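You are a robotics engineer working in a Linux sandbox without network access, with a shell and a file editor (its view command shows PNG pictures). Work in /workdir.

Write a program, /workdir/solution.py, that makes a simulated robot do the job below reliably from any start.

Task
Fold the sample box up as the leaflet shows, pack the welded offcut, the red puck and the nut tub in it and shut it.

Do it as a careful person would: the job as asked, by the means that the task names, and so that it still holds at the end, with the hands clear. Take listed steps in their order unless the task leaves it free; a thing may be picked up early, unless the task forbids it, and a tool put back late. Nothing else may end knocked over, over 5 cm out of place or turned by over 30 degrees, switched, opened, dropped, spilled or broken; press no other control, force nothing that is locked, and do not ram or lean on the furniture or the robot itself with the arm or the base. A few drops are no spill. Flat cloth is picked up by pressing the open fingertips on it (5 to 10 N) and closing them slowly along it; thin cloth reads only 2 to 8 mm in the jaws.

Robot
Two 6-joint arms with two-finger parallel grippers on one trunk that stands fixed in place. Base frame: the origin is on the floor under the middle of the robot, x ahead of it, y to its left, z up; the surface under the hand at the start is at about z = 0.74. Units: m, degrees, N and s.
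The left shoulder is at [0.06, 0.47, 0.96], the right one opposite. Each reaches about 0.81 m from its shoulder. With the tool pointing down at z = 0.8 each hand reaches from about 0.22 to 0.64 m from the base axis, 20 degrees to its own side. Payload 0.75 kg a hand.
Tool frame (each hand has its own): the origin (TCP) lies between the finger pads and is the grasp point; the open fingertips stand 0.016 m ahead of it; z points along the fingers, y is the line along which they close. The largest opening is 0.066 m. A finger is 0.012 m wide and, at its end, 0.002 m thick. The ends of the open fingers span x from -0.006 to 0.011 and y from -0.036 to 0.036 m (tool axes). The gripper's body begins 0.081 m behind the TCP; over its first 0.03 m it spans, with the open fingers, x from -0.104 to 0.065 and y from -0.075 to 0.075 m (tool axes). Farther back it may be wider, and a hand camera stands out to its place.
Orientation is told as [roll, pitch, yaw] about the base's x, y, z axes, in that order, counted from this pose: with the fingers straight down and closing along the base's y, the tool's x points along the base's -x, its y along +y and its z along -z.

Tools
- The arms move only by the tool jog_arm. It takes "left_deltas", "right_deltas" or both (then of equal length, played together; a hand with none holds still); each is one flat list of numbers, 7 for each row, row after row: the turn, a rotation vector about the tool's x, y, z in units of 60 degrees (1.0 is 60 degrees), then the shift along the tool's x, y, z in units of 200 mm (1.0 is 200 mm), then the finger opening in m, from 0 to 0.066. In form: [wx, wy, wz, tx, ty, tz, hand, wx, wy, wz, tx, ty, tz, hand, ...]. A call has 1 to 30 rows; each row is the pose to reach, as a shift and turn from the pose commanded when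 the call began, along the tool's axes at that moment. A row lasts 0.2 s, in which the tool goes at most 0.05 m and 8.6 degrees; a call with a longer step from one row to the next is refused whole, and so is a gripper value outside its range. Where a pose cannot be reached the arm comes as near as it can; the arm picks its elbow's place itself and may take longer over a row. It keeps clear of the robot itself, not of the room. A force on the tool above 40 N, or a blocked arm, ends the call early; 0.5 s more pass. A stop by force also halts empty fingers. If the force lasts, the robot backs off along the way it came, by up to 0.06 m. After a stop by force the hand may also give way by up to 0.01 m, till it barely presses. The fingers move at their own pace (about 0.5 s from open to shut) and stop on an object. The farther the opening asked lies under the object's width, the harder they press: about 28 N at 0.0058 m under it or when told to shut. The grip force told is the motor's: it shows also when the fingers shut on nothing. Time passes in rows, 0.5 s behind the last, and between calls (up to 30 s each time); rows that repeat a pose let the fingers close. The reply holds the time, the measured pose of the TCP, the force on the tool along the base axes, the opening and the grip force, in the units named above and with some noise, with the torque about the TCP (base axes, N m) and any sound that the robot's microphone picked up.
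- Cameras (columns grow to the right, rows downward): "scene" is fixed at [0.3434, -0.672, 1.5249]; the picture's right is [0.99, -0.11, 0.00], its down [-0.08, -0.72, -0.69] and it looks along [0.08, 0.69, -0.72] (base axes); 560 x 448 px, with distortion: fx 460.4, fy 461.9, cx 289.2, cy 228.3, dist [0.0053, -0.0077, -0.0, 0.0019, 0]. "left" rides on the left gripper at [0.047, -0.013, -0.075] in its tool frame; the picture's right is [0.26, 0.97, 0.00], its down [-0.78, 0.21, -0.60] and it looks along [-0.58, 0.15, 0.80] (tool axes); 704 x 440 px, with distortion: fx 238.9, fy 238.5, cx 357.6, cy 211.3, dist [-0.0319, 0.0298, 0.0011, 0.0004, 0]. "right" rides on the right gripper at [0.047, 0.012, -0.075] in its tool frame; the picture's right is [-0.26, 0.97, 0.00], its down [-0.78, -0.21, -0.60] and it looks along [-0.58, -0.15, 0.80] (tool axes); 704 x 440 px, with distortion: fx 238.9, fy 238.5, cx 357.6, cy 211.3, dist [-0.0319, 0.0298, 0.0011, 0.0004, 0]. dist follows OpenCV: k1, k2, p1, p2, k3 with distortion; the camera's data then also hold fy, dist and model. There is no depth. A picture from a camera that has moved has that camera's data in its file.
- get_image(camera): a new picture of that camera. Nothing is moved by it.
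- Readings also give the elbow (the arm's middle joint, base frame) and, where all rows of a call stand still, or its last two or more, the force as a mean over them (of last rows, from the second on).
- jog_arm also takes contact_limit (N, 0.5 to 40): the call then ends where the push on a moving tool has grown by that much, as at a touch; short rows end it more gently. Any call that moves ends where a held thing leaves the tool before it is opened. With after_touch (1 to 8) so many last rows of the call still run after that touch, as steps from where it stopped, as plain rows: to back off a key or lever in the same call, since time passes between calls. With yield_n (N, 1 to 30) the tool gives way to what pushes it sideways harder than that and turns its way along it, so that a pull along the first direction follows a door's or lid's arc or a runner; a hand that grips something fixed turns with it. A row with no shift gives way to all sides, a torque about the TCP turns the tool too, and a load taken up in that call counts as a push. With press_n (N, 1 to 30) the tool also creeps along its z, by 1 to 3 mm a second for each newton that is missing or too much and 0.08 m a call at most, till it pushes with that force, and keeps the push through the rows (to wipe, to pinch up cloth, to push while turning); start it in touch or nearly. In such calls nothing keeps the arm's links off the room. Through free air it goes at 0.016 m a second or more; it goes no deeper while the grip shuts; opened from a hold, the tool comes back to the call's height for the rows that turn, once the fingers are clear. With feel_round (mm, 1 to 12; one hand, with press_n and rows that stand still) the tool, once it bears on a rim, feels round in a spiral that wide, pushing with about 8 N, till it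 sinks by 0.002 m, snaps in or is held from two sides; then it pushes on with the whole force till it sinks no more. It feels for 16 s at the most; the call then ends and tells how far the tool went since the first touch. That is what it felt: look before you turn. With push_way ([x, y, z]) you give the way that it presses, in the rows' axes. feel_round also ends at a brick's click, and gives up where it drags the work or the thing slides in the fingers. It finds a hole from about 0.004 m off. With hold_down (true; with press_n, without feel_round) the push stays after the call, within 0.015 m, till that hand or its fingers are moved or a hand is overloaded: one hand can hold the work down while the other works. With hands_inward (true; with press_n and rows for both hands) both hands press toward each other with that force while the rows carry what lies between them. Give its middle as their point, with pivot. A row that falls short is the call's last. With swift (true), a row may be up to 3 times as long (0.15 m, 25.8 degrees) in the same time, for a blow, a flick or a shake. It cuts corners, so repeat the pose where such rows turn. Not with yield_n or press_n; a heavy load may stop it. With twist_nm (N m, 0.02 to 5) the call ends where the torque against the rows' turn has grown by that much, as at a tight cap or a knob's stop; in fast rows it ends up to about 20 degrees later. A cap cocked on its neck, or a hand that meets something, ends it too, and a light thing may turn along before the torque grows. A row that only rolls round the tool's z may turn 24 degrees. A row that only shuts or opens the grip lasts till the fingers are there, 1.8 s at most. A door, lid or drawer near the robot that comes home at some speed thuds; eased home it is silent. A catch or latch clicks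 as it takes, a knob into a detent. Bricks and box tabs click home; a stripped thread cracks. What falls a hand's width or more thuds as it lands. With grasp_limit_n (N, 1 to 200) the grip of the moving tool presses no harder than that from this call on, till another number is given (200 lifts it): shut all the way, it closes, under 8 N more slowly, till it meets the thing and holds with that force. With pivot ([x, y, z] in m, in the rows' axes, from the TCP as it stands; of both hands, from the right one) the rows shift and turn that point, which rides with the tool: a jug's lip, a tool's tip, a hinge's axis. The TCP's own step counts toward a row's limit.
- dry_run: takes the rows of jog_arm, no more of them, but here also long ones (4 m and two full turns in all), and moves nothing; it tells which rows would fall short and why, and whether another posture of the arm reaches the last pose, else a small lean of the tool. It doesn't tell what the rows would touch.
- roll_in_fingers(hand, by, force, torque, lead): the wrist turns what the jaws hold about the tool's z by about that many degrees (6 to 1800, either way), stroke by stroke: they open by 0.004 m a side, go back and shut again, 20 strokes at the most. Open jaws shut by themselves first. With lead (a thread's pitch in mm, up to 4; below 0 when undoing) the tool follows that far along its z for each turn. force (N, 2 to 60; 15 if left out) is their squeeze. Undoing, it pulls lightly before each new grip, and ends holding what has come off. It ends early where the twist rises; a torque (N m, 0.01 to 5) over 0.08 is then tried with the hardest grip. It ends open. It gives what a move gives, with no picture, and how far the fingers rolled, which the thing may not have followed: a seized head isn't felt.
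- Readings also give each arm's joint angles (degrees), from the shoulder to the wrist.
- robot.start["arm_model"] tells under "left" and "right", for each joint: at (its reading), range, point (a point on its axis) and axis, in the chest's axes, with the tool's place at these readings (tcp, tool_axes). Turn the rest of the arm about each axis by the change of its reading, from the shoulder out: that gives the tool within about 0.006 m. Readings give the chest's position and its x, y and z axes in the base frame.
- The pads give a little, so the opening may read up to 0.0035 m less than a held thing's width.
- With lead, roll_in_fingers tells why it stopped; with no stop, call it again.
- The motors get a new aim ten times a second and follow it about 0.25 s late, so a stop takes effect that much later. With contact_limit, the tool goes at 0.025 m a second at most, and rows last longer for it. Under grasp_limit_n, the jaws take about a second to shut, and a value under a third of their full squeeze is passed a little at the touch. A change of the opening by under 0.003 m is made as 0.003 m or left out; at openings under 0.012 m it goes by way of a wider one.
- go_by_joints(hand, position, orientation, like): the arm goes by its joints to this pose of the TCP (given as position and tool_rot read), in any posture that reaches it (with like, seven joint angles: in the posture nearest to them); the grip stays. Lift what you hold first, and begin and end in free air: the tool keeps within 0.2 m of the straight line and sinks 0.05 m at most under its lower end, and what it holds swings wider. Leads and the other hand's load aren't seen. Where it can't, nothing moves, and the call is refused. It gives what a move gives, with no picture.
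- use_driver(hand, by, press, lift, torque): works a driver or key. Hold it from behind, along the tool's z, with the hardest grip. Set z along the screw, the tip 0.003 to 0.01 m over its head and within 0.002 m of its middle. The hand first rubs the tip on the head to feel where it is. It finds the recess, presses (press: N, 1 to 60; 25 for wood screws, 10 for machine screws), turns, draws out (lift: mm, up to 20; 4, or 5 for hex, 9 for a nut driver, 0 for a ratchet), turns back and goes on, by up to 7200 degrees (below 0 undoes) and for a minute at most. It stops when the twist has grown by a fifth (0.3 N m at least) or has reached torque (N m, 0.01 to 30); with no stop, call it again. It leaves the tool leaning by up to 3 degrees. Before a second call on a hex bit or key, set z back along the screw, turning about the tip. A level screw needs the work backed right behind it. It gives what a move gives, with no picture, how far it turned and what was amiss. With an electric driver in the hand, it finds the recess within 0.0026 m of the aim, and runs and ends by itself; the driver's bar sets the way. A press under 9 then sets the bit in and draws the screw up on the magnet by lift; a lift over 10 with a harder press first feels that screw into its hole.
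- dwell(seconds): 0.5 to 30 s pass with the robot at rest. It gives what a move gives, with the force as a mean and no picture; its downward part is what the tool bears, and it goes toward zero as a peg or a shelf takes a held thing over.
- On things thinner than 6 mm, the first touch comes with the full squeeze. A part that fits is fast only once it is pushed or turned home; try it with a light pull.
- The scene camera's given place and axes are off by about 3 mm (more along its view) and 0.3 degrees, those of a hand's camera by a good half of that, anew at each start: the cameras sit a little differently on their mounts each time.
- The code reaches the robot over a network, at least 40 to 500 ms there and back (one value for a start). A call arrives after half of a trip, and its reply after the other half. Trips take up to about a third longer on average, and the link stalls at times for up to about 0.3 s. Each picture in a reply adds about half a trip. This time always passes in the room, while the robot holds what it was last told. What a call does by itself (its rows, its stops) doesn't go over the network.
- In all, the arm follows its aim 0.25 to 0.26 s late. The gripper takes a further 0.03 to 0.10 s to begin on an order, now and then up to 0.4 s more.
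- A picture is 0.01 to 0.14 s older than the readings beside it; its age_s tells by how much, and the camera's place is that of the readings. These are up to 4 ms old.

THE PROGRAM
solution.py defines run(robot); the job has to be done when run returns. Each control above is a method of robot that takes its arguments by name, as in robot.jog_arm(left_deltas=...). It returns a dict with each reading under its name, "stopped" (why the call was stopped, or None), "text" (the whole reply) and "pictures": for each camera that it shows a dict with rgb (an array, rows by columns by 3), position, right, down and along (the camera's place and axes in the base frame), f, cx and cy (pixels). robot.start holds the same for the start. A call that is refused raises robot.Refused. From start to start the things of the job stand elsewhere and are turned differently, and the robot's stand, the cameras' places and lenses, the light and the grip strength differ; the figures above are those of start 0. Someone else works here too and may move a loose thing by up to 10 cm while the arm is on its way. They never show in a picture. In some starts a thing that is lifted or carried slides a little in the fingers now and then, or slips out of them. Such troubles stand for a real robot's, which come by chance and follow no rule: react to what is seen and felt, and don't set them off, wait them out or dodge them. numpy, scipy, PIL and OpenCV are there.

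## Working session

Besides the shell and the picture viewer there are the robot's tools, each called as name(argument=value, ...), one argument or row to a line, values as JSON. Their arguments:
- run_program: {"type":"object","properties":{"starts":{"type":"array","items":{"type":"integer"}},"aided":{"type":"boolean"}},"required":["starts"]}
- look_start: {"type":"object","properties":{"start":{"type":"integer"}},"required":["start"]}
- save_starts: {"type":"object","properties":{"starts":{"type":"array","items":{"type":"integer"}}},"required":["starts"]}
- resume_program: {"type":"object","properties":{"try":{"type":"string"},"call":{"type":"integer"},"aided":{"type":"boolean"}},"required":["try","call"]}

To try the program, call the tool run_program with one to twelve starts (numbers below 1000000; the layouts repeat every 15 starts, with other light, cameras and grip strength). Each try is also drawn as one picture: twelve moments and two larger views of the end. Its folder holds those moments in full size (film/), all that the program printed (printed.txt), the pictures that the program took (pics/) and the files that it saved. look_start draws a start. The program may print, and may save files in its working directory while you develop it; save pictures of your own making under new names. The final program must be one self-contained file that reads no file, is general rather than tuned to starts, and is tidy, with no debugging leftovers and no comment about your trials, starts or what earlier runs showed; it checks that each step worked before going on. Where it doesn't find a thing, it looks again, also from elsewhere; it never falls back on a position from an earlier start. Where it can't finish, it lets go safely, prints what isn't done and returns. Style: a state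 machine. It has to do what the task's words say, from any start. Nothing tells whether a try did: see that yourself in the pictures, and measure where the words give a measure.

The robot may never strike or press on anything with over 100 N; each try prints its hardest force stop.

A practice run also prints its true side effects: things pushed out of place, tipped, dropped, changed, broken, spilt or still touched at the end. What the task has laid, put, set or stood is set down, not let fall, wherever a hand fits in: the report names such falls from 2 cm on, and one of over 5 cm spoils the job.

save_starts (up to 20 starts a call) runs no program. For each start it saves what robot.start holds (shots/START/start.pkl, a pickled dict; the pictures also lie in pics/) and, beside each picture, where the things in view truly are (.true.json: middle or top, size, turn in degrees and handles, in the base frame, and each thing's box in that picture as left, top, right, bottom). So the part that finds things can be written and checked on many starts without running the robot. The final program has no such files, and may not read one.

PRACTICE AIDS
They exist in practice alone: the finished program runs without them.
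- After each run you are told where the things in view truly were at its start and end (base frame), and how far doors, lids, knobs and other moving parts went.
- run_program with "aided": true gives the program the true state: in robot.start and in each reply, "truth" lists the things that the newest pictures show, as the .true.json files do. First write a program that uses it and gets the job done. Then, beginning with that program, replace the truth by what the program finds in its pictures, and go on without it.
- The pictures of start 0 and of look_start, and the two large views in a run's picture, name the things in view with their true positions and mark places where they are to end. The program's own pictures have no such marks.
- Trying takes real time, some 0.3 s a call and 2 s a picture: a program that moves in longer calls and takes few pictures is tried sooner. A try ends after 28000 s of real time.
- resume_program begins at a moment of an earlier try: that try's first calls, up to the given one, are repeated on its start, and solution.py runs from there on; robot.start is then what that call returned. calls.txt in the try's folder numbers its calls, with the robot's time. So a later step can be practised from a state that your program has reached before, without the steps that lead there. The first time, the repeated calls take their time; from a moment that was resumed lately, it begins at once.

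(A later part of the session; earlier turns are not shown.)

```bash
cd /workdir; cat dev/core.py
```

```text
import cv2
import numpy as np
from scipy.ndimage import map_coordinates
from scipy.optimize import least_squares
from scipy.spatial.distance import cdist
from scipy.spatial.transform import Rotation

# Lengths are in millimetres, angles in degrees and forces in newtons throughout.

HANDS = ('left', 'right')
X, Y, Z = np.eye(3)
TABLE = 740.0


def vec(*v):
    return np.array(v, float)


def unit(v):
    return np.asarray(v, float) / np.linalg.norm(v)


def rot(v):
    """Rotation matrix of a rotation vector."""
    return cv2.Rodrigues(np.radians(np.asarray(v, float)))[0]


def rotvec(R):
    return Rotation.from_matrix(R).as_rotvec(degrees=True)


def sin(a):
    return np.sin(np.radians(a))


def cos(a):
    return np.cos(np.radians(a))


def atan2(y, x):
    return np.degrees(np.arctan2(y, x))


def acos(c):
    return np.degrees(np.arccos(np.clip(c, -1, 1)))


def wrap(a):
    return (a + 180) % 360 - 180


def orthonormal(M):
    u, _, vt = np.linalg.svd(np.asarray(M, float))
    return u @ vt


def frame(z, y):
    """Tool axes with the fingers along z, closing as nearly along y as can be."""
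    z = unit(z)
    y = unit(y - z * (z @ y))
    return np.c_[np.cross(y, z), y, z]


# ---------------------------------------------------------------- arm kinematics

SHOULDER = {'left': vec(60, 470, 960), 'right': vec(60, -470, 960)}
JOINT_SIGN = {'left': -1.0, 'right': 1.0}
UPPER_ARM, ELBOW_BEND, FOREARM, WRIST_TO_TCP = np.hypot(300, 60), atan2(60, 300), 300.0, 199.7
FLANGE = np.array([[0, 0, 1.0], [0, 1, 0], [-1, 0, 0]])
FINGERS_DOWN = np.diag([-1.0, 1.0, -1.0])
JOINT_RANGE = np.array([[-175, 175], [-104, 70], [2, 178], [-175, 175], [-105, 126], [-175, 175]])
EASY_RANGE = np.array([[-160, 160], [-96, 62], [10, 170], [-125, 125], [8, 118], [-145, 145]])
JOINT_STIFFNESS = 1000 * np.radians(vec(48, 280, 280, 78, 40, 10))   # N mm a degree


def forward(hand, q):
    """TCP, tool axes, and the Jacobian (shift and turn of the TCP for a degree of each joint)."""
    s = JOINT_SIGN[hand]
    waist = rot(Z * s * q[0])
    elbow = SHOULDER[hand] + waist @ rot(Y * (q[1] + ELBOW_BEND)) @ Z * UPPER_ARM
    forearm = waist @ rot(Y * (q[1] + q[2] - 90))
    wrist = elbow + forearm @ X * FOREARM
    rolled = forearm @ rot(X * s * q[3])
    R = rolled @ rot(Y * q[4]) @ rot(X * s * q[5]) @ FLANGE
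    p = wrist + WRIST_TO_TCP * R[:, 2]
    axes = np.array([s * Z, waist @ Y, waist @ Y, s * forearm @ X, rolled @ Y, s * R[:, 2]])
    arms = p - np.array([SHOULDER[hand], SHOULDER[hand], elbow, wrist, wrist, wrist])
    return p, R, np.r_[np.radians(np.cross(axes, arms)).T, axes.T]


def inverse(hand, p, R, near=None):
    s = JOINT_SIGN[hand]
    w = p - WRIST_TO_TCP * R[:, 2] - SHOULDER[hand]
    d = np.linalg.norm(w)
    waist = atan2(w[1], w[0])
    shoulder = atan2(np.hypot(w[0], w[1]), w[2]) - ELBOW_BEND \
        - acos((UPPER_ARM ** 2 + d * d - FOREARM ** 2) / (2 * UPPER_ARM * d))
    elbow = acos((d * d - UPPER_ARM ** 2 - FOREARM ** 2) / (2 * UPPER_ARM * FOREARM)) + ELBOW_BEND
    M = (rot(Z * waist) @ rot(Y * (shoulder + elbow - 90))).T @ R @ FLANGE.T
    q = vec(s * waist, shoulder, elbow, s * atan2(M[1, 0], -M[2, 0]), acos(M[0, 0]), s * atan2(M[0, 1], M[0, 2]))
    flipped = np.r_[q[:3], wrap(q[3] + 180), -q[4], wrap(q[5] + 180)]
    return flipped if near is not None and abs(flipped - near).sum() < abs(q - near).sum() else q


def stretch(hand, p, R):
    """Distance from the shoulder to the wrist."""
    return np.linalg.norm(p - WRIST_TO_TCP * R[:, 2] - SHOULDER[hand])


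def servo_lag(q):
    """How far each joint rests from its command: a sag, and half the width of its friction band."""
    reach = UPPER_ARM * sin(q[1] + ELBOW_BEND) + FOREARM * sin(q[1] + q[2])
    lowering, raising = 0.22, 1.65 + (reach - 380) * 0.005
    return vec(0, (raising + lowering) / 2, 0.42, 0, 0.1, 0), vec(0.08, (raising - lowering) / 2, 0.55, 0.2, 0.25, 0.15)


# ---------------------------------------------------------------- the box

CARD = 3.0


class Panel:
    """A piece of the blank. Box axes: from the middle of the base, y toward the lid, z up from the table."""

    def __init__(self, parent, pivot, axis, outline):
        self.parent, self.axis = parent, np.asarray(axis, float)
        self.pivot = vec(*pivot, CARD / 2)
        self.outline = np.array(outline, float)


def whole(half):
    return half + [(-x, y) for x, y in half[::-1]]


def lay_out_blank():
    panels = {
        'base': Panel(None, (0, 0), Z, whole([(84, -59.2), (84, 59)])),
        'front': Panel('base', (0, -59.2), -X, whole([(84, -59.2), (85.5, -64), (85.5, -96.4)])),
        'top': Panel('front', (0, -96.4), -X, whole([(81.2, -96.4), (81.2, -103.1)])),
        'inner': Panel('top', (0, -103.1), -X, whole([(81.2, -103.1), (78.4, -138), (63, -138), (61.6, -141),
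                                                      (30, -141), (28.6, -138)])),
        'back': Panel('base', (0, 59), X, whole([(84, 59), (84, 96)])),
        'lid': Panel('back', (0, 96), X, whole([(79.7, 96), (79.7, 204)])),
        'flap': Panel('lid', (0, 204), X, whole([(74.5, 204), (63.3, 232.7)])),
    }
    for s in (1, -1):
        def mirrored(points):
            return [(s * x, y) for x, y in points]
        panels['side', s] = Panel('base', (84 * s, 0), -s * Y, mirrored([(84, -56.2), (120.9, -56.2), (120.9, 56.2), (84, 56.2)]))
        panels['front ear', s] = Panel(('side', s), (0, -55.7), -X, mirrored([(87, -56.2), (87, -103), (109, -103), (119, -83), (119, -56.2)]))
        panels['back ear', s] = Panel(('side', s), (0, 55.7), X, mirrored([(87, 56.2), (87, 100.1), (109, 100.1), (119, 80.2), (119, 56.2)]))
        panels['wing', s] = Panel('lid', (79.5 * s, 0), -s * Y, mirrored([(79.7, 197.5), (108.4, 186.5), (108.4, 134.6), (102.8, 122.9), (96.9, 113.7),
                                                                          (91.2, 107.7), (85.2, 103.8), (79.7, 102.7)]))
    return panels


PANELS = lay_out_blank()
NAMES = list(PANELS)
HINGES = NAMES[1:]


def chain(name):
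    return [] if name == 'base' else chain(PANELS[name].parent) + [name]


def place_panels(angles, origin=np.zeros(3), axes=np.eye(3)):
    """Rotation and shift that take each panel from the flat blank to its place."""
    placed = {'base': (axes, origin)}
    for name in HINGES:
        panel = PANELS[name]
        R, t = placed[panel.parent]
        turn = rot(panel.axis * angles.get(name, 0.0))
        placed[name] = (R @ turn, t + R @ (panel.pivot - turn @ panel.pivot))
    return placed


def inside(outline, points):
    a, b = outline, np.roll(outline, -1, 0)
    x, y = points[:, :1], points[:, 1:2]
    crossing = a[:, 0] + (y - a[:, 1]) * (b[:, 0] - a[:, 0]) / (b[:, 1] - a[:, 1] + 1e-12)
    return (((a[:, 1] > y) != (b[:, 1] > y)) & (x < crossing)).sum(1) % 2 == 1


def sample_edges(step=4.0):
    """Points along the panels' edges: panel number, place on the blank, outward normal, and whether it is a crease."""
    rows = []
    for number, panel in enumerate(PANELS.values()):
        for a, b in zip(panel.outline, np.roll(panel.outline, -1, 0)):
            length = np.linalg.norm(b - a)
            if length < 8:
                continue
            normal = vec(b[1] - a[1], a[0] - b[0]) / length
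            if inside(panel.outline, ((a + b) / 2 + normal)[None])[0]:
                normal = -normal
            for share in np.linspace(2.5 / length, 1 - 2.5 / length, max(2, int(length / step))):
                point = a + (b - a) * share
                crease = any(inside(other.outline, (point + 0.5 * normal)[None])[0] for other in PANELS.values())
                rows.append((number, *point, CARD / 2, *normal, 0, crease))
    rows = np.array(rows)
    return rows[:, 0].astype(int), rows[:, 1:4], rows[:, 4:7], rows[:, 7] > 0


EDGE_PANEL, EDGE_POINT, EDGE_NORMAL, EDGE_IS_CREASE = sample_edges()


def cast(placed, eye, targets):
    """For each ray from the eye to a target and each panel: at what share of the way the ray meets it (inf if never)."""
    hits = np.full((len(targets), len(NAMES)), np.inf)
    for number, name in enumerate(NAMES):
        R, t = placed[name]
        start = (eye - t) @ R
        ways = (targets - eye) @ R
        for level in (CARD, 0.0) if start[2] < CARD / 2 else (0.0, CARD):
            share = (level - start[2]) / (ways[:, 2] + 1e-12)
            met = (share > 0) & inside(PANELS[name].outline, start[:2] + share[:, None] * ways[:, :2])
            hits[met, number] = share[met]
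    return hits


# ---------------------------------------------------------------- cameras

MOUNT = {
    'left': (vec(47, -12.5, -75), orthonormal([[0.2574, -0.7752, -0.5769], [0.9663, 0.2064, 0.1537], [0, -0.597, 0.8022]])),
    'right': (vec(47, 12.5, -75), orthonormal([[-0.2554, -0.7753, -0.5777], [0.9668, -0.2052, -0.152], [0, -0.5973, 0.802]])),
}
TIP = vec(3.5, 0, 16.4)   # middle of the closed fingertips, in tool axes


class View:
    """A picture, with the lens and the place of its camera."""

    def __init__(self, picture):
        self.rgb = np.asarray(picture['rgb'], np.float32)
        self.eye = 1000 * np.array(picture['position'], float)
        self.axes = orthonormal(np.array([picture['right'], picture['down'], picture['along']]).T)
        self.K = np.array([[picture['f'], 0, picture['cx']], [0, picture.get('fy', picture['f']), picture['cy']], [0, 0, 1.0]])
        self.dist = np.array(picture.get('dist', np.zeros(5)), float)

    def project(self, points):
        c = (points - self.eye) @ self.axes
        depth = np.maximum(c[..., 2], 0.1)
        x, y = c[..., 0] / depth, c[..., 1] / depth
        k1, k2, p1, p2, k3 = self.dist
        r2 = np.minimum(x * x + y * y, 6)
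        gain = 1 + r2 * (k1 + r2 * (k2 + r2 * k3))
        u = x * gain + 2 * p1 * x * y + p2 * (r2 + 2 * x * x)
        v = y * gain + p1 * (r2 + 2 * y * y) + 2 * p2 * x * y
        return np.stack([self.K[0, 0] * u + self.K[0, 2], self.K[1, 1] * v + self.K[1, 2]], -1)

    def rays(self, pixels):
        flat = cv2.undistortPointsIter(np.asarray(pixels, float).reshape(-1, 1, 2), self.K, self.dist, None, None, (3, 30, 1e-9))
        return np.c_[flat.reshape(-1, 2), np.ones(len(flat))] @ self.axes.T

    def on_level(self, pixels, z):
        rays = self.rays(pixels)
        return self.eye + rays * ((z - self.eye[2]) / rays[:, 2])[:, None]

    def colours(self, pixels):
        at = [pixels[..., 1], pixels[..., 0]]
        return np.stack([map_coordinates(self.rgb[..., k], at, order=1) for k in range(3)], -1)

    def normals(self, points, along, outward):
        """Pixels of points on edges, and the edges' outward normals in the picture."""
        pixels = self.project(points)
        tangent = self.project(points + 0.1 * along) - pixels
        normal = np.c_[tangent[:, 1], -tangent[:, 0]] / (np.linalg.norm(tangent, axis=1)[:, None] + 1e-9)
        return pixels, normal * np.sign(((self.project(points + 0.1 * outward) - pixels) * normal).sum(1))[:, None]

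    def find_steps(self, pixels, normals, reach, accept):
        """How far along each normal the nearest strong step in colour lies that `accept` allows (nan if none)."""
        half = 5
        offsets = np.arange(-np.ceil(reach.max()) - half / 2, np.ceil(reach.max()) + half / 2 + 0.1, 0.5)
        across = np.c_[normals[:, 1], -normals[:, 0]][:, None]
        line = pixels[:, None] + offsets[None, :, None] * normals[:, None]
        colour = sum(self.colours(line + k * across) for k in (-1, 0, 1)) / 3
        within, beyond = colour[:, :-2 * half], colour[:, 2 * half:]
        middle = offsets[half:-half]
        strength = np.linalg.norm(colour[:, half + 2:2 - half] - colour[:, half - 2:-half - 2], axis=-1)
        peak = np.zeros(strength.shape, bool)
        peak[:, 1:-1] = (strength[:, 1:-1] >= strength[:, :-2]) & (strength[:, 1:-1] >= strength[:, 2:])
        allowed = peak & accept(within, beyond) & (abs(middle) <= reach[:, None]) & (strength > 7)
        score = np.where(allowed, np.minimum(strength, 40) * (1.3 - abs(middle) / reach[:, None]), 0)
        best, rows = np.clip(score.argmax(1), 1, len(middle) - 2), np.arange(len(pixels))
        a, b, c = (strength[rows, best + k] for k in (-1, 0, 1))
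        found = middle[best] + 0.25 * (a - c) / np.minimum(a - 2 * b + c, -1e-6)
        return np.where(score.max(1) > 0, found, np.nan)


def is_dark(c):
    return c.max(-1) < 62


def is_card(c):
    r, g, b = c[..., 0], c[..., 1], c[..., 2]
    return (r > 1.05 * g) & (r < 1.5 * g) & (b < 0.9 * g) & (b > 0.45 * g) & (r > 55)


def is_green(c):
    return (c[..., 1] > 1.17 * c[..., 0]) & (c[..., 1] > c[..., 2]) & (c[..., 1] > 30)


def finger_lines(opening):
    """Points, directions and outward sides of the edges that the hand's camera sees of its fingers."""
    rows = []
    for s in (1, -1):
        gap = opening / 2
        rows += [(x, s * gap, 16.5, *X, *Z) for x in np.linspace(0, 7, 8)]
        rows += [(-1.35 - 0.359 * d, s * (gap + 0.098 * d), 16.56 - d, 0.359, -0.098 * s, 1, *-X) for d in np.linspace(3, 42, 14)]
        rows += [(8.23 + 0.213 * d, s * (gap + 2.76 + 0.395 * d), 16.56 - d, 0.213, 0.395 * s, -1, *X) for d in np.linspace(3, 25, 12)]
    rows = np.array(rows)
    return rows[:, :3], rows[:, 3:6], rows[:, 6:]


def calibrate_mount(hand, picture, opening):
    """Where the camera sits on the hand, told by the outline of the open fingers."""
    view = View(picture)
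    points, along, outward = finger_lines(opening)

    def seat(x):
        view.eye, view.axes = MOUNT[hand][0] + x[:3], rot(x[3:]) @ MOUNT[hand][1]

    x = np.zeros(6)
    for reach, scale in ((11, 3), (4, 1), (2, 0.3)):
        seat(x)
        pixels, normals = view.normals(points, along, outward)
        steps = view.find_steps(pixels, normals, np.full(len(points), reach),
                                lambda a, b: (a.max(-1) < 80) & (b.max(-1) > a.max(-1) + 25))
        seen = np.isfinite(steps)

        def misfit(x):
            seat(x)
            return np.r_[(((view.project(points) - pixels) * normals).sum(1) - steps)[seen], 0.2 * x[:3], 3 * x[3:]]
        x = least_squares(misfit, x, loss='soft_l1', f_scale=scale).x
    seat(x)
    return view.eye, view.axes


# ---------------------------------------------------------------- what is known of the box and the arms

POSE, ANGLES = slice(0, 6), slice(6, 6 + len(HINGES))
ARM = {'left': slice(21, 30), 'right': slice(30, 39)}
SCENE, JITTER, STATE_SIZE = slice(39, 45), slice(45, 51), 51
SLOT = {name: ANGLES.start + k for k, name in enumerate(HINGES)}


class Belief:
    """Gaussian estimate of the box's pose, its hinge angles, the arms' joint offsets and the scene camera's seat."""

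    def __init__(self):
        self.x = np.zeros(STATE_SIZE)
        self.x[2] = TABLE
        spread = np.full(STATE_SIZE, 0.02)
        spread[SCENE] = [4, 4, 4, 0.35, 0.35, 0.35]
        for hand in HANDS:
            spread[ARM[hand]] = [0.8, 0.8, 0.8, 2, 1.5, 2.5, 3, 3, 3]
        self.cov = np.diag(spread ** 2)
< truncated lines 357-459 >
...0], pixels[shown], normals[shown], change[shown], on_card[shown]

    def absorb(self, view, camera, given):
        """Fit the estimate to the edges in a view. Returns the edge points that fit, and those that were looked for."""
        self.reset(JITTER, 0, [0.4, 0.4, 0.4, 0.06, 0.06, 0.06])
        prior, information = self.x.copy(), np.linalg.inv(self.cov)
        fitting = index = np.zeros(0, int)
        for limit, tolerance in ((30, 6), (18, 3), (10, 1.5), (5, 0.8), (3, 0.5), (2, 0.4)):
            index, pixels, normals, change, on_card = self.edges(view, self.seat(view, camera, given))
            if len(index) < 8:
                break
            reach = np.clip(3 * np.sqrt(((change @ self.cov) * change).sum(1)), 2, limit)
            steps = view.find_steps(pixels, normals, reach, lambda a, b: is_card(a) & np.where(
                on_card[:, None], is_card(b), ~is_card(b) & (is_green(b) | ~is_dark(b))))
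            seen = np.isfinite(steps)
            H, steps, noise = change[seen], steps[seen], np.where(on_card[seen], 2.5, 1.0) * (0.6 + tolerance)
            update = np.zeros(STATE_SIZE)
            for easing in (3, 1.5, 1, 1):
                weight = 1 / (1 + ((steps - H @ update) / (tolerance * easing)) ** 2) / noise ** 2
                total = information + H.T @ (weight[:, None] * H)
                update = np.linalg.solve(total, H.T @ (weight * steps) + information @ (prior - self.x))
            self.x += update
            fitting = index[seen][abs(steps - H @ update) < 1]
        else:
            self.cov = np.linalg.inv(total)
        self.seat(view, camera, given)
        return fitting, index

    def support(self, view, camera, given, name, angle):
        """How well a view bears out that a crease stands near an angle."""
        trial = self.copy()
        trial.expect(name, angle, 7)
        moved = [k for k, other in enumerate(NAMES) if name in chain(other)]
        fitting, sought = (np.isin(EDGE_PANEL[index], moved).sum() for index in trial.absorb(view, camera, given))
        return fitting / (sought + 8)


# ---------------------------------------------------------------- moving the arms

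OPEN = 66.0
MOST_LEAD = vec(3, 0.7, 0.7, 1.5, 1.5, 1)


class Trouble(Exception):
    """A move or a step did not go as planned."""


class Aim:
    """What a hand is to do: its TCP, tool axes, finger opening, and the force it puts on what it touches."""

    def __init__(self, p, R, opening, push=(0, 0, 0)):
        self.p, self.R, self.opening, self.push = np.asarray(p, float), R, opening, np.asarray(push, float)

    @staticmethod
    def tip(point, R, opening, finger=0, push=(0, 0, 0)):
        """With the end of one finger (+1 or -1), or the middle between both (0), at a point."""
        return Aim(point - R @ (TIP + Y * finger * opening / 2), R, opening, push)

    def fingertip(self, finger=0):
        return self.p + self.R @ (TIP + Y * finger * self.opening / 2)

    def but(self, shift=(0, 0, 0), opening=None, push=None):
        return Aim(self.p + shift, self.R, self.opening if opening is None else opening, self.push if push is None else push)

    def toward(self, other, share):
        def mix(a, b):
            return a + (b - a) * share
        return Aim(mix(self.p, other.p), self.R @ rot(share * rotvec(self.R.T @ other.R)),
                   mix(self.opening, other.opening), mix(self.push, other.push))


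class Arm:
    def __init__(self, hand, reply):
        self.hand = hand
        self.read(reply)
        self.wanted = self.q.copy()                    # joint readings aimed at
        self.sent = self.q - servo_lag(self.q)[0]      # joint angles of the last command
        self.way = np.zeros(6)                         # which way each joint last went
        self.aimed_opening, self.push = min(self.opening, OPEN), np.zeros(3)
        self.resting = self.q.copy()                   # `wanted`, without the part that makes the push
        self.lead = np.zeros(6)                        # added to the command to overcome a load

    def read(self, reply):
        hand = self.hand
        R = Rotation.from_euler('xyz', reply[hand + '_tool_rot'], degrees=True).as_matrix() @ FINGERS_DOWN
        self.q = inverse(hand, 1000 * np.array(reply[hand + '_position']), R, np.delete(reply[hand + '_joint angles'], 2))
        self.opening, self.grip = 1000 * reply[hand + '_opening'], reply[hand + '_grasp_force']
        self.force = np.array(reply[hand + '_force'])

    def command(self, belief, aim):
        """The joint angles and the opening to command for an aim, led so as to make up for the joints' sag and friction."""
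        self.resting = q = belief.joints(self.hand, aim.p, aim.R, self.resting)
        q = q + forward(self.hand, q)[2][:3].T @ aim.push / np.radians(1) / JOINT_STIFFNESS
        self.way = np.clip(self.way + (q - self.wanted) / 0.15, -1, 1)
        sag, band = servo_lag(q)
        self.wanted, self.sent = q, q + self.lead - sag + band * self.way * max(0, 1 - np.linalg.norm(aim.push) / 14)
        self.aimed_opening, self.push = aim.opening, aim.push
        return np.r_[self.sent, aim.opening]

    def settle(self):
        """In free air the readings tell where the command really lies."""
        sag, band = servo_lag(self.q)
        middle = self.q - sag
        self.sent = np.where(abs(self.way) > 0.99, middle + band * self.way,
                             np.clip(self.sent, middle - 1.3 * band, middle + 1.3 * band))
        self.wanted = self.q.copy()

    def lean_in(self, gain=0.9):
        """Lead the command by what a load has held the joints back."""
        self.lead = np.clip(self.lead + gain * (self.resting - self.q), -MOST_LEAD, MOST_LEAD)

    def halt(self):
        self.sent, self.wanted, self.resting = self.q.copy(), self.q.copy(), self.q.copy()
        self.way, self.push, self.lead = np.zeros(6), np.zeros(3), np.zeros(6)


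def way_between(hand, a, b, step, turn):
    """How many rows a hand needs from one aim to another, and its aim at each share of the way.
    Where the forearm has to roll far, the tool turns as the joints take it."""
    first, last = inverse(hand, a.p, a.R), inverse(hand, b.p, b.R)
    angle = np.linalg.norm(rotvec(a.R.T @ b.R))

    def aim_at(share):
        aim = a.toward(b, share)
        if max(abs(last - first)[[3, 5]]) > 40:
            aim.R = forward(hand, first + (last - first) * share)[1] if share < 1 else b.R
        return aim if share == 1 else within_reach(hand, aim)
    return max(np.linalg.norm(b.p - a.p) / step, angle / turn, abs(last - first).max() / 12, np.linalg.norm(b.push - a.push) / 4), aim_at


def rows_needed(hand, a, b):
    """How many rows jog_arm needs from one command to another."""
    (p, R, _), (next_p, next_R, _) = forward(hand, a[:6]), forward(hand, b[:6])
    return max(np.linalg.norm(next_p - p) / 44, np.linalg.norm(rotvec(R.T @ next_R)) / 7.8, abs(b - a)[:6].max() / 16)


def jog_rows(hand, commands):
    """The rows that take a hand from the first of some commands through the others."""
    start, axes, _ = forward(hand, commands[0][:6])
    rows = []
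    for command in commands[1:]:
        p, R, _ = forward(hand, command[:6])
        rows += [*rotvec(axes.T @ R) / 60, *(p - start) @ axes / 200, np.clip(command[6], 0, OPEN) / 1000]
    return [float(value) for value in rows]


def shares(count):
    count = max(1, int(np.ceil(count - 1e-6)))
    return np.arange(1, count + 1) / count


class Body:
    """The robot: moves its hands to aims given in true places, and keeps the belief up to date with its pictures."""

    def __init__(self, robot):
        self.robot = robot
        self.arms = {hand: Arm(hand, robot.start) for hand in HANDS}
        self.belief = Belief()

    def call(self, control, **arguments):
        reply = getattr(self.robot, control)(**arguments)
        if 'left_position' in reply:
            for arm in self.arms.values():
                arm.read(reply)
        return reply

    def aim(self, hand):
        arm = self.arms[hand]
        return Aim(*self.belief.tool(hand, arm.resting)[:2], arm.aimed_opening, arm.push)

    def actual(self, hand):
        arm = self.arms[hand]
        return Aim(*self.belief.tool(hand, arm.q)[:2], arm.opening)

    def move(self, paths, step=25.0, turn=6.0, stay=0, free=False, **options):
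        """Take each hand through its list of aims (of equal length), at most `step` mm and `turn` degrees a row."""
        hands = list(paths)
        stations = list(zip(*([self.aim(hand), *paths[hand]] for hand in hands)))
        rows = []
        for before, after in zip(stations, stations[1:]):
            counts, ways = zip(*(way_between(hand, a, b, step, turn) for hand, a, b in zip(hands, before, after)))
            rows += [[way(share) for way in ways] for share in shares(max(counts))]
        for row in rows:
            for hand, aim in zip(hands, row):
                if not reachable(hand, aim):
                    raise Trouble(f'the {hand} hand cannot reach {aim.p.round()}')
        arms = [self.arms[hand] for hand in hands]
        commands = [np.array([np.r_[arm.sent, arm.aimed_opening] for arm in arms])]
        for arm in arms:
            arm.lead = arm.lead * (not free)
        for row in rows + rows[-1:] * stay:
            last, new = commands[-1], np.array([arm.command(self.belief, aim) for arm, aim in zip(arms, row)])
            commands += [last + (new - last) * share for share in shares(max(map(rows_needed, hands, last, new)))]
        for first in range(0, len(commands) - 1, 30):
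            batch = np.array(commands[first:first + 31])
            reply = self.jog({hand: jog_rows(hand, batch[:, k]) for k, hand in enumerate(hands)}, options)
        if free:
            for arm in arms:
                arm.settle()
        return reply

    def jog(self, rows, options):
        try:
            reply = self.call('jog_arm', **{hand + '_deltas': deltas for hand, deltas in rows.items()}, **options)
            halted, why = HANDS * bool(reply['stopped']), reply['stopped']
            if not why and any('out of reach' in key for key in reply):
                halted, why = list(rows), 'an arm fell short'
        except self.robot.Refused as refusal:
            halted, why = list(rows), str(refusal)
        for hand in halted:
            self.arms[hand].halt()
        if why:
            raise Trouble(why)
        return reply

    def miss(self, hand):
        return np.linalg.norm(self.actual(hand).p - self.aim(hand).p)

    def reach(self, goals, within=1.5, **options):
        """Move through free air, and correct until the hands are there."""
        for _ in range(3):
            self.move({hand: [goal] for hand, goal in goals.items()}, free=True, **options)
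            goals = {hand: goal for hand, goal in goals.items() if self.miss(hand) > within}
            if not goals:
                break

    def shove(self, paths, **options):
        """Move against a light load, and make up for how far the hands were held back."""
        self.move(paths, **options)
        for hand in paths:
            self.arms[hand].lean_in()

    def picture(self, camera):
        return self.call('get_image', camera=camera)['pictures'][camera]

    def look(self, camera, name=None, guesses=()):
        """Bring the belief up to date with a picture; a crease's angle is sought from each of the guesses."""
        view = View(self.picture(camera))
        given = (view.eye, view.axes) if camera == 'scene' else self.arms[camera].q
        if name:
            self.belief.expect(name, max(guesses, key=lambda guess: self.belief.support(view, camera, given, name, guess)), 7)
        view.fitting, view.sought = self.belief.absorb(view, camera, given)
        return view


def within_reach(hand, aim):
    """The aim, drawn toward the shoulder if it lies too far from it."""
    excess = stretch(hand, aim.p, aim.R) - 594
    return aim.but(unit(SHOULDER[hand] - (aim.p - WRIST_TO_TCP * aim.R[:, 2])) * excess) if excess > 0 else aim


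def reachable(hand, aim, margin=0.0):
    q = inverse(hand, aim.p, aim.R)
    return stretch(hand, aim.p, aim.R) < 600 - margin \
        and bool(((q > JOINT_RANGE[:, 0] + 2 + margin / 2) & (q < JOINT_RANGE[:, 1] - 2 - margin / 2)).all())


# ---------------------------------------------------------------- room for the hands

FINGER_SPHERES = np.array([(x, s * y, z, r) for x, y, z, r in (
    (-1.5, 4.3, 4, 4), (6.5, 4.3, 4, 4), (-4.5, 7.7, -10, 6), (7.5, 7.7, -10, 6), (-8, 13, -30, 9.5), (8, 13, -30, 9.5), (0, 21, -57, 19))
    for s in (1, -1)])
BODY_SPHERES = np.array([(0, y, -97, 22) for y in (-55, -28, 0, 28, 55)]
                        + [(-84, 0, -104, 29), (-48, 0, -115, 24), (48, 0, -86, 24), (0, 0, -135, 36), (0, 0, -170, 36), (0, 0, -200, 40)], float)
HAND_SPHERES = np.r_[FINGER_SPHERES, BODY_SPHERES]
JAW_SIDE = np.r_[np.sign(FINGER_SPHERES[:, 1]), np.zeros(len(BODY_SPHERES))]
GAP_WORTH = np.where(HAND_SPHERES[:, 2] > -35, 4, 2)   # the fingers are placed more surely than the wrist


def hand_spheres(aim):
    """The gripper and wrist, without the last of the fingertips, as rows of centre and radius."""
    centres = HAND_SPHERES[:, :3] + np.outer(JAW_SIDE, Y) * aim.opening / 2
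    return np.c_[aim.p + centres @ aim.R.T, HAND_SPHERES[:, 3]]


def gaps(spheres, others):
    return (cdist(spheres[:, :3], others[:, :3]) - others[:, 3]).min(1, initial=np.inf) - spheres[:, 3]


def gap_between(spheres, others):
    return gaps(spheres, others).min()


def freedom(hand, aim, obstacles):
    """The least of the margins, in mm, that an aim leaves to the arm's limits, the table, the robot's plate and obstacles."""
    margin = 590 - stretch(hand, aim.p, aim.R)
    if margin <= 0:
        return margin
    q = inverse(hand, aim.p, aim.R)
    spheres = hand_spheres(aim)
    centres, radii = spheres[:, :3], spheres[:, 3]
    to_plate = np.hypot(np.maximum(centres[:, 0] - 177, 0), np.maximum(centres[:, 2] - 830, 0)) - radii
    return min(margin, 2 * np.minimum(q - EASY_RANGE[:, 0], EASY_RANGE[:, 1] - q).min(), to_plate.min() - 18,
               3 * ((centres[:, 2] - radii)[12:].min() - TABLE - 6), (GAP_WORTH * gaps(spheres, obstacles)).min())


def tool_axes(across, lean=0.0, roll=0.0, flip=1):
    """Fingers that close along the level direction `across`, with the wrist first leaned along
    Z x across by `lean` and then rolled toward `across` by `roll`. Finger `flip` is on the side of `across`."""
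    along = np.cross(Z, across)
    return rot(along * roll) @ frame(-Z * cos(lean) - along * sin(lean), flip * across)


def touch(point, R, opening, finger=0, push=(0, 0, 0), normal=Z):
    """The aim that brings the foremost corner of a fingertip to a point of a surface with that normal."""
    corners = np.array([(x, y * s, 0) for x in (-4.8, 4.8) for y in (0, 2.6) for s in ([finger] if finger else [1, -1])]) @ R.T
    return Aim.tip(point - normal * (corners @ normal).min(), R, opening, finger, push)
```

```bash
cd /workdir; sed -n 352,462p dev/core.py
```

```text
        spread = np.full(STATE_SIZE, 0.02)
        spread[SCENE] = [4, 4, 4, 0.35, 0.35, 0.35]
        for hand in HANDS:
            spread[ARM[hand]] = [0.8, 0.8, 0.8, 2, 1.5, 2.5, 3, 3, 3]
        self.cov = np.diag(spread ** 2)
        self.mount = dict(MOUNT)

    def copy(self):
        other = Belief()
        other.x, other.cov, other.mount = self.x.copy(), self.cov.copy(), self.mount
        return other

    def reset(self, index, value, spread):
        index = np.arange(STATE_SIZE)[index]
        self.x[index], self.cov[index], self.cov[:, index] = value, 0, 0
        self.cov[index, index] = np.square(spread)

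    def loosen(self, shift, turn):
        """Allow for the box having slid on the table."""
        self.cov[[0, 1, 5], [0, 1, 5]] += vec(shift, shift, turn) ** 2

    def expect(self, name, angle, spread):
        self.reset(SLOT[name], angle, spread)

    def angle(self, name):
        return self.x[SLOT[name]]

    def spread(self, name):
        return np.sqrt(self.cov[SLOT[name], SLOT[name]])

    @property
    def angles(self):
        return dict(zip(HINGES, self.x[ANGLES]))

    @property
    def origin(self):
        return self.x[:3].copy()

    @property
    def axes(self):
        return rot(vec(self.x[3], self.x[4], 0)) @ rot(Z * self.x[5])

    def to_world(self, point):
        return self.origin + np.asarray(point, float) @ self.axes.T

    def to_box(self, point):
        return (point - self.origin) @ self.axes

    def placed(self):
        return place_panels(self.angles, self.origin, self.axes)

    def tool(self, hand, q):
        offsets = self.x[ARM[hand]]
        p, R, jacobian = forward(hand, q + offsets[:6])
        return p + offsets[6:], R, jacobian

    def joints(self, hand, p, R, near=None):
        offsets = self.x[ARM[hand]]
        return inverse(hand, p - offsets[6:], R, near) - offsets[:6]

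    def seat(self, view, camera, given):
        """Put the view's camera where the estimate has it. Returns how it shifts and turns with the state."""
        change = np.zeros((6, STATE_SIZE))
        if camera == 'scene':
            view.eye, view.axes = given[0] + self.x[SCENE][:3], rot(self.x[SCENE][3:]) @ given[1]
            change[:, SCENE] = np.eye(6)
            return change
        p, R, jacobian = self.tool(camera, given)
        arm = R @ self.mount[camera][0]
        view.eye, view.axes = p + arm + self.x[JITTER][:3], rot(self.x[JITTER][3:]) @ R @ self.mount[camera][1]
        jacobian[:3] += np.radians(np.cross(jacobian[3:].T, arm)).T
        change[:, ARM[camera]] = np.c_[jacobian, np.eye(6)[:, :3]]
        change[:, JITTER] = np.eye(6)
        return change

    def edges(self, view, camera_change):
        """The box's edges that the view should show: pixels, normals, their change with the state, and whether card lies behind."""
        placed = self.placed()
        R = np.array([placed[name][0] for name in NAMES])[EDGE_PANEL]
        t = np.array([placed[name][1] for name in NAMES])[EDGE_PANEL]
        points = np.einsum('nij,nj->ni', R, EDGE_POINT) + t
        outward, up = np.einsum('nij,nj->ni', R, EDGE_NORMAL), R[:, :, 2]
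        along = np.cross(up, outward)
        _, normals = view.normals(points, along, outward)
        lean = ((view.project(points + up) - view.project(points)) * normals).sum(1)
        points = points + up * np.sign(lean)[:, None] * CARD / 2
        pixels = view.project(points)
        gradient = np.stack([((view.project(points + 0.05 * e) - pixels) * normals).sum(1) / 0.05 for e in np.eye(3)], 1)
        scale = np.linalg.norm(gradient, axis=1) + 1e-9
        height, width = view.rgb.shape[:2]
        shown = (pixels.min(1) > 5) & (pixels[:, 0] < width - 6) & (pixels[:, 1] < height - 6) \
            & ((points - view.eye) @ view.axes[:, 2] > 25)
        sideways = gradient / scale[:, None] ** 2
        distance = np.linalg.norm(points - view.eye, axis=1)
        shown &= (1 - cast(placed, view.eye, points + 0.5 * sideways).min(1)) * distance < 2.5
        behind = np.minimum(cast(placed, view.eye, points + 1.5 * sideways).min(1), cast(placed, view.eye, points + 4 * sideways).min(1))
        on_card = np.isfinite(behind)
        shown &= ~on_card | ((behind - 1) * distance > 5)

        def turning(pivot):
            return np.radians(np.cross(points - pivot, gradient))
        change = -np.c_[gradient, turning(view.eye)] @ camera_change
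        change[:, POSE] += np.c_[gradient, turning(self.origin)]
        for name in HINGES:
            R, t = placed[name]
            moved = np.isin(EDGE_PANEL, [k for k, other in enumerate(NAMES) if name in chain(other)])
            change[:, SLOT[name]] = moved * (turning(R @ PANELS[name].pivot + t) @ (R @ PANELS[name].axis))
        return np.nonzero(shown)[0], pixels[shown], normals[shown], change[shown], on_card[shown]

    def absorb(self, view, camera, given):
        """Fit the estimate to the edges in a view. Returns the edge points that fit, and those that were looked for."""
```

```bash
cd /workdir; sed -n 1,270p dev/steps.py
```

```text
from core import *
import itertools

# ---------------------------------------------------------------- skills

PRESS = 19.0      # holds the card down whichever way the joints' friction acts
LEVEL = -1.0      # the roll at which one fingertip is on the card and the other just over the table
GAPE = 58.0       # the opening with which the fingers go down over a wall
NOTHING = np.zeros((0, 4))


def surface_points(number, spacing=11):
    grid = np.mgrid[-121:121:spacing, -141:233:spacing].reshape(2, -1).T
    grid = grid[inside(PANELS[NAMES[number]].outline, grid)]
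    return np.r_[np.c_[grid, np.full(len(grid), CARD / 2)], EDGE_POINT[EDGE_PANEL == number][::2]]


SURFACE = {name: surface_points(number) for number, name in enumerate(NAMES)}


def other(hand):
    return 'left' if hand == 'right' else 'right'


def kind(name):
    return name if isinstance(name, str) else name[0]


def outward(name):
    """The way from a panel's crease to its far edge on the flat blank."""
    return np.cross(Z, PANELS[name].axis)


def length(name):
    return ((PANELS[name].outline - PANELS[name].pivot[:2]) @ outward(name)[:2]).max()


def crease_spots(name, beyond=0.0):
    """Places along a crease at which to work on it, so far beyond it."""
    places = {'side': (0, -35, 35), 'wing': (160, 145, 175), 'front ear': (98,), 'back ear': (101,)}.get(kind(name), (0, -40, 40))
    along = abs(PANELS[name].axis) * (name[1] if 'ear' in kind(name) else 1)
    return [PANELS[name].pivot * [1, 1, 0] + along * place + outward(name) * beyond for place in places]


def parked(hand):
    side = np.sign(SHOULDER[hand][1])
    return Aim([330, side * 330, 980], rot(Z * -side * 30) @ FINGERS_DOWN, OPEN)


def carried(aim, before, after):
    """The aim that lies to the box after a change as it did before."""
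    return Aim(after.to_world(before.to_box(aim.p)), after.axes @ before.axes.T @ aim.R, aim.opening, aim.push)


def leaning(hand, point, lean, swing=0.0):
    """Tool axes with the wrist leaned from over a point toward the shoulder, or `swing` beside that way."""
    way = point - SHOULDER[hand]
    return rot(Z * (atan2(way[1], way[0]) + swing)) @ rot(-Y * lean) @ FINGERS_DOWN


def swept(aims):
    return np.concatenate([hand_spheres(aim) for aim in aims])


def ranked(options):
    """The options (room, cost, plan) that have room, the best mix of room and cost first."""
    return sorted((option for option in options if option[0] > 0), key=lambda option: option[1] - min(option[0], 30))


def best(options, what):
    options = ranked(options)
    if not options:
        raise Trouble(f'no room to {what}')
    return options[0][2]


class Straddle:
    """Folding a flap up with one hand: one finger pins the panel that the flap is hinged to, and the
    other takes the flap's edge along by friction while the hand rolls about the pinning fingertip."""

    def __init__(self, name, hand, spot, lean, flip):
        self.name, self.hand, self.spot, self.lean, self.flip = name, hand, spot, lean, flip
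        self.outward, self.length = outward(name), length(name)
        self.most = 38 if 'ear' in kind(name) else 30
        self.begin_at(0)

    def begin_at(self, angle):
        self.start = max(angle, 0)
        self.inset = min(59.5 - self.length * cos(self.start) - 3 * sin(self.start), max(self.length + 3, 30))

    def aim(self, belief, roll, opening, lift=0.0, push=PRESS):
        R = tool_axes(belief.axes @ self.outward, self.lean, -roll, self.flip)
        pin = belief.to_world(self.spot - self.outward * self.inset + Z * (CARD + lift))
        return touch(pin, R, opening, -self.flip, -Z * push)

    def edge(self, angle, short=0.0):
        """The flap's outer face at its edge, or `short` of it, from the pinning fingertip: outward and up."""
        radius = self.length - short
        return vec(self.inset + radius * cos(angle) + 1.5 * sin(angle), radius * sin(angle) - 1.5 - 1.5 * cos(angle))

    def grip(self, angle):
        """Roll and opening that bring the flap to an angle."""
        edge, depth = self.edge(angle), min(self.edge(self.start)[1] + CARD, 14)
        roll = np.clip(atan2(edge[1], edge[0]) - np.degrees(np.arcsin(min(1, depth / np.linalg.norm(edge)))), LEVEL, self.most)
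        if angle - roll > 90:
            roll = min(atan2(*self.edge(angle, depth)[::-1]), self.most)
            return roll, self.inset * (cos(roll) + sin(roll) * cos(angle - roll) / sin(angle - roll)) + 1.5
        return roll, edge @ [cos(roll), sin(roll)] - 0.1 * (edge @ [-sin(roll), cos(roll)])

    def stroke(self, belief, goal):
        """The aims of one stroke and the angle it gets to: the edge sticks to the pad until the flap is well ahead of the roll."""
        end = next(angle for angle in range(int(self.start), 181) if angle >= goal or self.grip(angle)[0] >= self.most)
        if end - self.most > 58:
            end = goal
        grips = [self.grip(angle) for angle in np.linspace(self.start, end, int((end - self.start) / 7) + 2)]
        return [self.aim(belief, roll, max(opening - 4, 3)) for roll, opening in grips], end

    def outline(self, belief):
        return [self.aim(belief, LEVEL, OPEN, 45), self.aim(belief, LEVEL, OPEN), self.aim(belief, self.most, OPEN), self.aim(belief, self.most, 3)]


class Hands(Body):
    """What the hands can do with the box."""

    def __init__(self, robot):
        super().__init__(robot)
        self.surroundings = NOTHING

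    def box_points(self, angles=None, without=None):
        """What stands up of the box, as small spheres."""
        placed = place_panels({**self.belief.angles, **(angles or {})}, self.belief.origin, self.belief.axes)
        points = np.concatenate([SURFACE[name] @ R.T + t for name, (R, t) in placed.items() if without not in chain(name)])
        points = points[points[:, 2] > self.belief.origin[2] + 12]
        return np.c_[points, np.full(len(points), CARD / 2)] if len(points) else np.array([[0,0,0,1.]])

    def room(self, hand, aims, obstacles):
        obstacles = np.r_[self.surroundings, obstacles]
        least = np.inf
        for aim in aims:
            least = min(least, freedom(hand, aim, obstacles))
            if least <= 0:
                break
        return least

    def travel(self, goals, height=None):
        """Take the hands through free air to the goals: up, across by their joints, and down."""
        height = height or self.box_points()[:, 2].max() + 35
        paths = {}
        for hand, goal in goals.items():
            start = self.aim(hand).but(push=np.zeros(3))
            ends = [within_reach(hand, aim.but(Z * max(0, height - min(aim.fingertip(1)[2], aim.fingertip(-1)[2])))) for aim in (start, goal)]
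            paths[hand] = [*ends, goal]
        self.move(paths, step=32, turn=7, stay=1, free=True, grasp_limit_n=200)

    def park(self, *hands):
        goals = {hand: parked(hand) for hand in hands if np.linalg.norm(self.aim(hand).p - parked(hand).p) > 20}
        if goals:
            self.travel(goals)

    def approach(self, hand, aim, height):
        """Bring a hand over an aim and look; returns the aim, moved along with what the look has corrected."""
        before = self.belief.copy()
        self.travel({hand: within_reach(hand, aim.but(Z * height, push=np.zeros(3)))})
        self.look(hand)
        return carried(aim, before, self.belief)

    def let_up(self, hand, lift=0.0):
        """Take a press off, and the fingers up by `lift`."""
        eased = self.aim(hand).but(push=np.zeros(3))
        self.move({hand: [eased, within_reach(hand, eased.but(Z * lift))]}, step=15, free=lift > 10, stay=1)

    def let_go(self, hand, opening=GAPE):
        self.move({hand: [self.aim(hand).but(opening=opening, push=np.zeros(3))]}, stay=2)
        self.let_up(hand, 50)

    # ---- pressing

    def plan_pin(self, hand, spots, obstacles):
        """The ways in which a hand's closed fingers can press on one of some spots of the flat card."""
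        for spot, lean, swing, spin in itertools.product(spots, (0, 12, 22, 32, 42), (0, -25, 25, -50, 50), (0, -45, 45)):
            if lean or not swing:
                point = self.belief.to_world(spot + Z * CARD)
                aim = touch(point, leaning(hand, point, lean, swing) @ rot(Z * spin), 0, push=-Z * PRESS)
                yield self.room(hand, [aim, aim.but(Z * 45)], obstacles), 0.25 * lean + 0.05 * abs(swing) + 0.05 * abs(spin), aim

    def press(self, hand, aim):
        aim = self.approach(hand, aim, 45)
        eased = aim.but(push=np.zeros(3))
        self.reach({hand: eased.but(Z * 7)}, within=2.5, step=15)
        self.move({hand: [eased, aim]}, step=4, stay=1)
        self.report('pressed', hand)

    # ---- pinching

    def pinch_aims(self, name, rolls=(0, 12, 24)):
        """The ways in which a hand can take a raised side wall or ear by its faces, each with its cost."""
        across = self.belief.axes @ outward(name)
        spots = [spot + X * name[1] * 4 for spot in crease_spots(name)] if 'ear' in kind(name) else crease_spots(name)
        for spot, lean, roll, flip in itertools.product(spots, range(-50, 51, 10), rolls, (1, -1)):
            point = self.belief.to_world(spot + Z * 6 + outward(name) * 4 * sin(roll))
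            yield 0.25 * abs(lean) + 0.5 * roll, touch(point, tool_axes(across, lean, roll, flip), 0)

    def handles(self):
        angle = self.belief.angle
        return [name for name in HINGES if angle(name) > 55 and (kind(name) == 'side' or 'ear' in kind(name) and angle(PANELS[name].parent) < 5)]

    def pinch(self, hand, aim, opening=GAPE):
        aim = self.approach(hand, aim.but(opening=opening), 50)
        self.reach({hand: aim}, within=2, step=15)
        self.move({hand: [aim.but(opening=0)]}, stay=2)
        self.report('pinched', hand)
        if self.arms[hand].opening < 0.5:
            raise Trouble('the fingers closed on nothing')

    # ---- folding a flap with one hand

    def plan_straddle(self, name):
        obstacles = self.box_points(without=name)
        options = []
        for hand, (rank, spot), lean, flip in itertools.product(HANDS, enumerate(crease_spots(name)), (0, -10, 10, -18, 18, -25, 25, -32, 32), (1, -1)):
            fold = Straddle(name, hand, spot, lean, flip)
            options.append((self.room(hand, fold.outline(self.belief), obstacles), 0.6 * abs(lean) + 3 * (rank > 0), fold))
        return options

    def straddle(self, name, goal, enough):
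        """Fold a flap toward `goal`, stroke by stroke, until it stays at `enough`."""
        belief, fold = self.belief, best(self.plan_straddle(name), f'fold the {kind(name)}')
        hand = fold.hand
        print('   straddle', hand, fold.spot, fold.lean, fold.flip)
        self.park(other(hand))
        fold.begin_at(belief.angle(name))
        self.travel({hand: fold.aim(belief, LEVEL, OPEN, 45, 0)})
        self.look(hand)
        for _ in range(7):
            fold.begin_at(belief.angle(name))
            self.reach({hand: fold.aim(belief, LEVEL, OPEN, 8, 0)}, step=15)
            if fold.start < 5:
                self.look(hand)
            self.move({hand: [fold.aim(belief, LEVEL, OPEN, 0, 0), fold.aim(belief, LEVEL, OPEN)]}, step=4, stay=1)
            self.report('pinned', hand, True)
            path, end = fold.stroke(belief, goal)
            rolled = fold.aim(belief, fold.grip(fold.start)[0], OPEN)
            self.move({hand: [rolled, path[0]]}, turn=4, step=5, stay=2, grasp_limit_n=9)
            self.move({hand: path}, turn=4, step=5, stay=3, grasp_limit_n=9 if end < 100 else 22)
            self.report(f'stroke to {end}', hand)
            freed = path[-1].but(path[-1].R[:, 1] * fold.flip * (OPEN - path[-1].opening) / 2, OPEN, np.zeros(3))
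            self.move({hand: [freed, freed.but(Z * 12), fold.aim(belief, LEVEL, OPEN, 22, 0)]}, step=8, stay=1, free=True, grasp_limit_n=200)
            belief.loosen(3, 1.5)
            self.look(hand, name, np.arange(fold.start, max(0.5 * end, fold.start) + 12, 11))
            self.report('rest', hand, True)
            if belief.angle(name) >= enough:
                return self.let_up(hand, 30)
        raise Trouble(f'the {kind(name)} does not stay up')

    # ---- moving the blank by a handle

    def carry(self, place):
        """Slide the box on the table to a place (x, y, heading)."""
        belief, steps = self.belief, []
        start = belief.x[[0, 1, 5]]
        for share in np.linspace(0, 1, 5):
            steps.append(belief.copy())
            steps[-1].x[[0, 1, 5]] = start + share * vec(*(place[:2] - start[:2]), wrap(place[2] - start[2]))
        obstacles = self.box_points()
        hand, aim = best(((min(self.room(hand, [aim.but(opening=GAPE)], obstacles),
                               self.room(hand, [carried(aim, belief, step) for step in steps[2::2]], NOTHING)), cost, (hand, aim))
                          for handle in self.handles() for hand in HANDS for cost, aim in self.pinch_aims(handle)), 'move the box')
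        self.park(other(hand))
        self.pinch(hand, aim)
        held = self.aim(hand)
```

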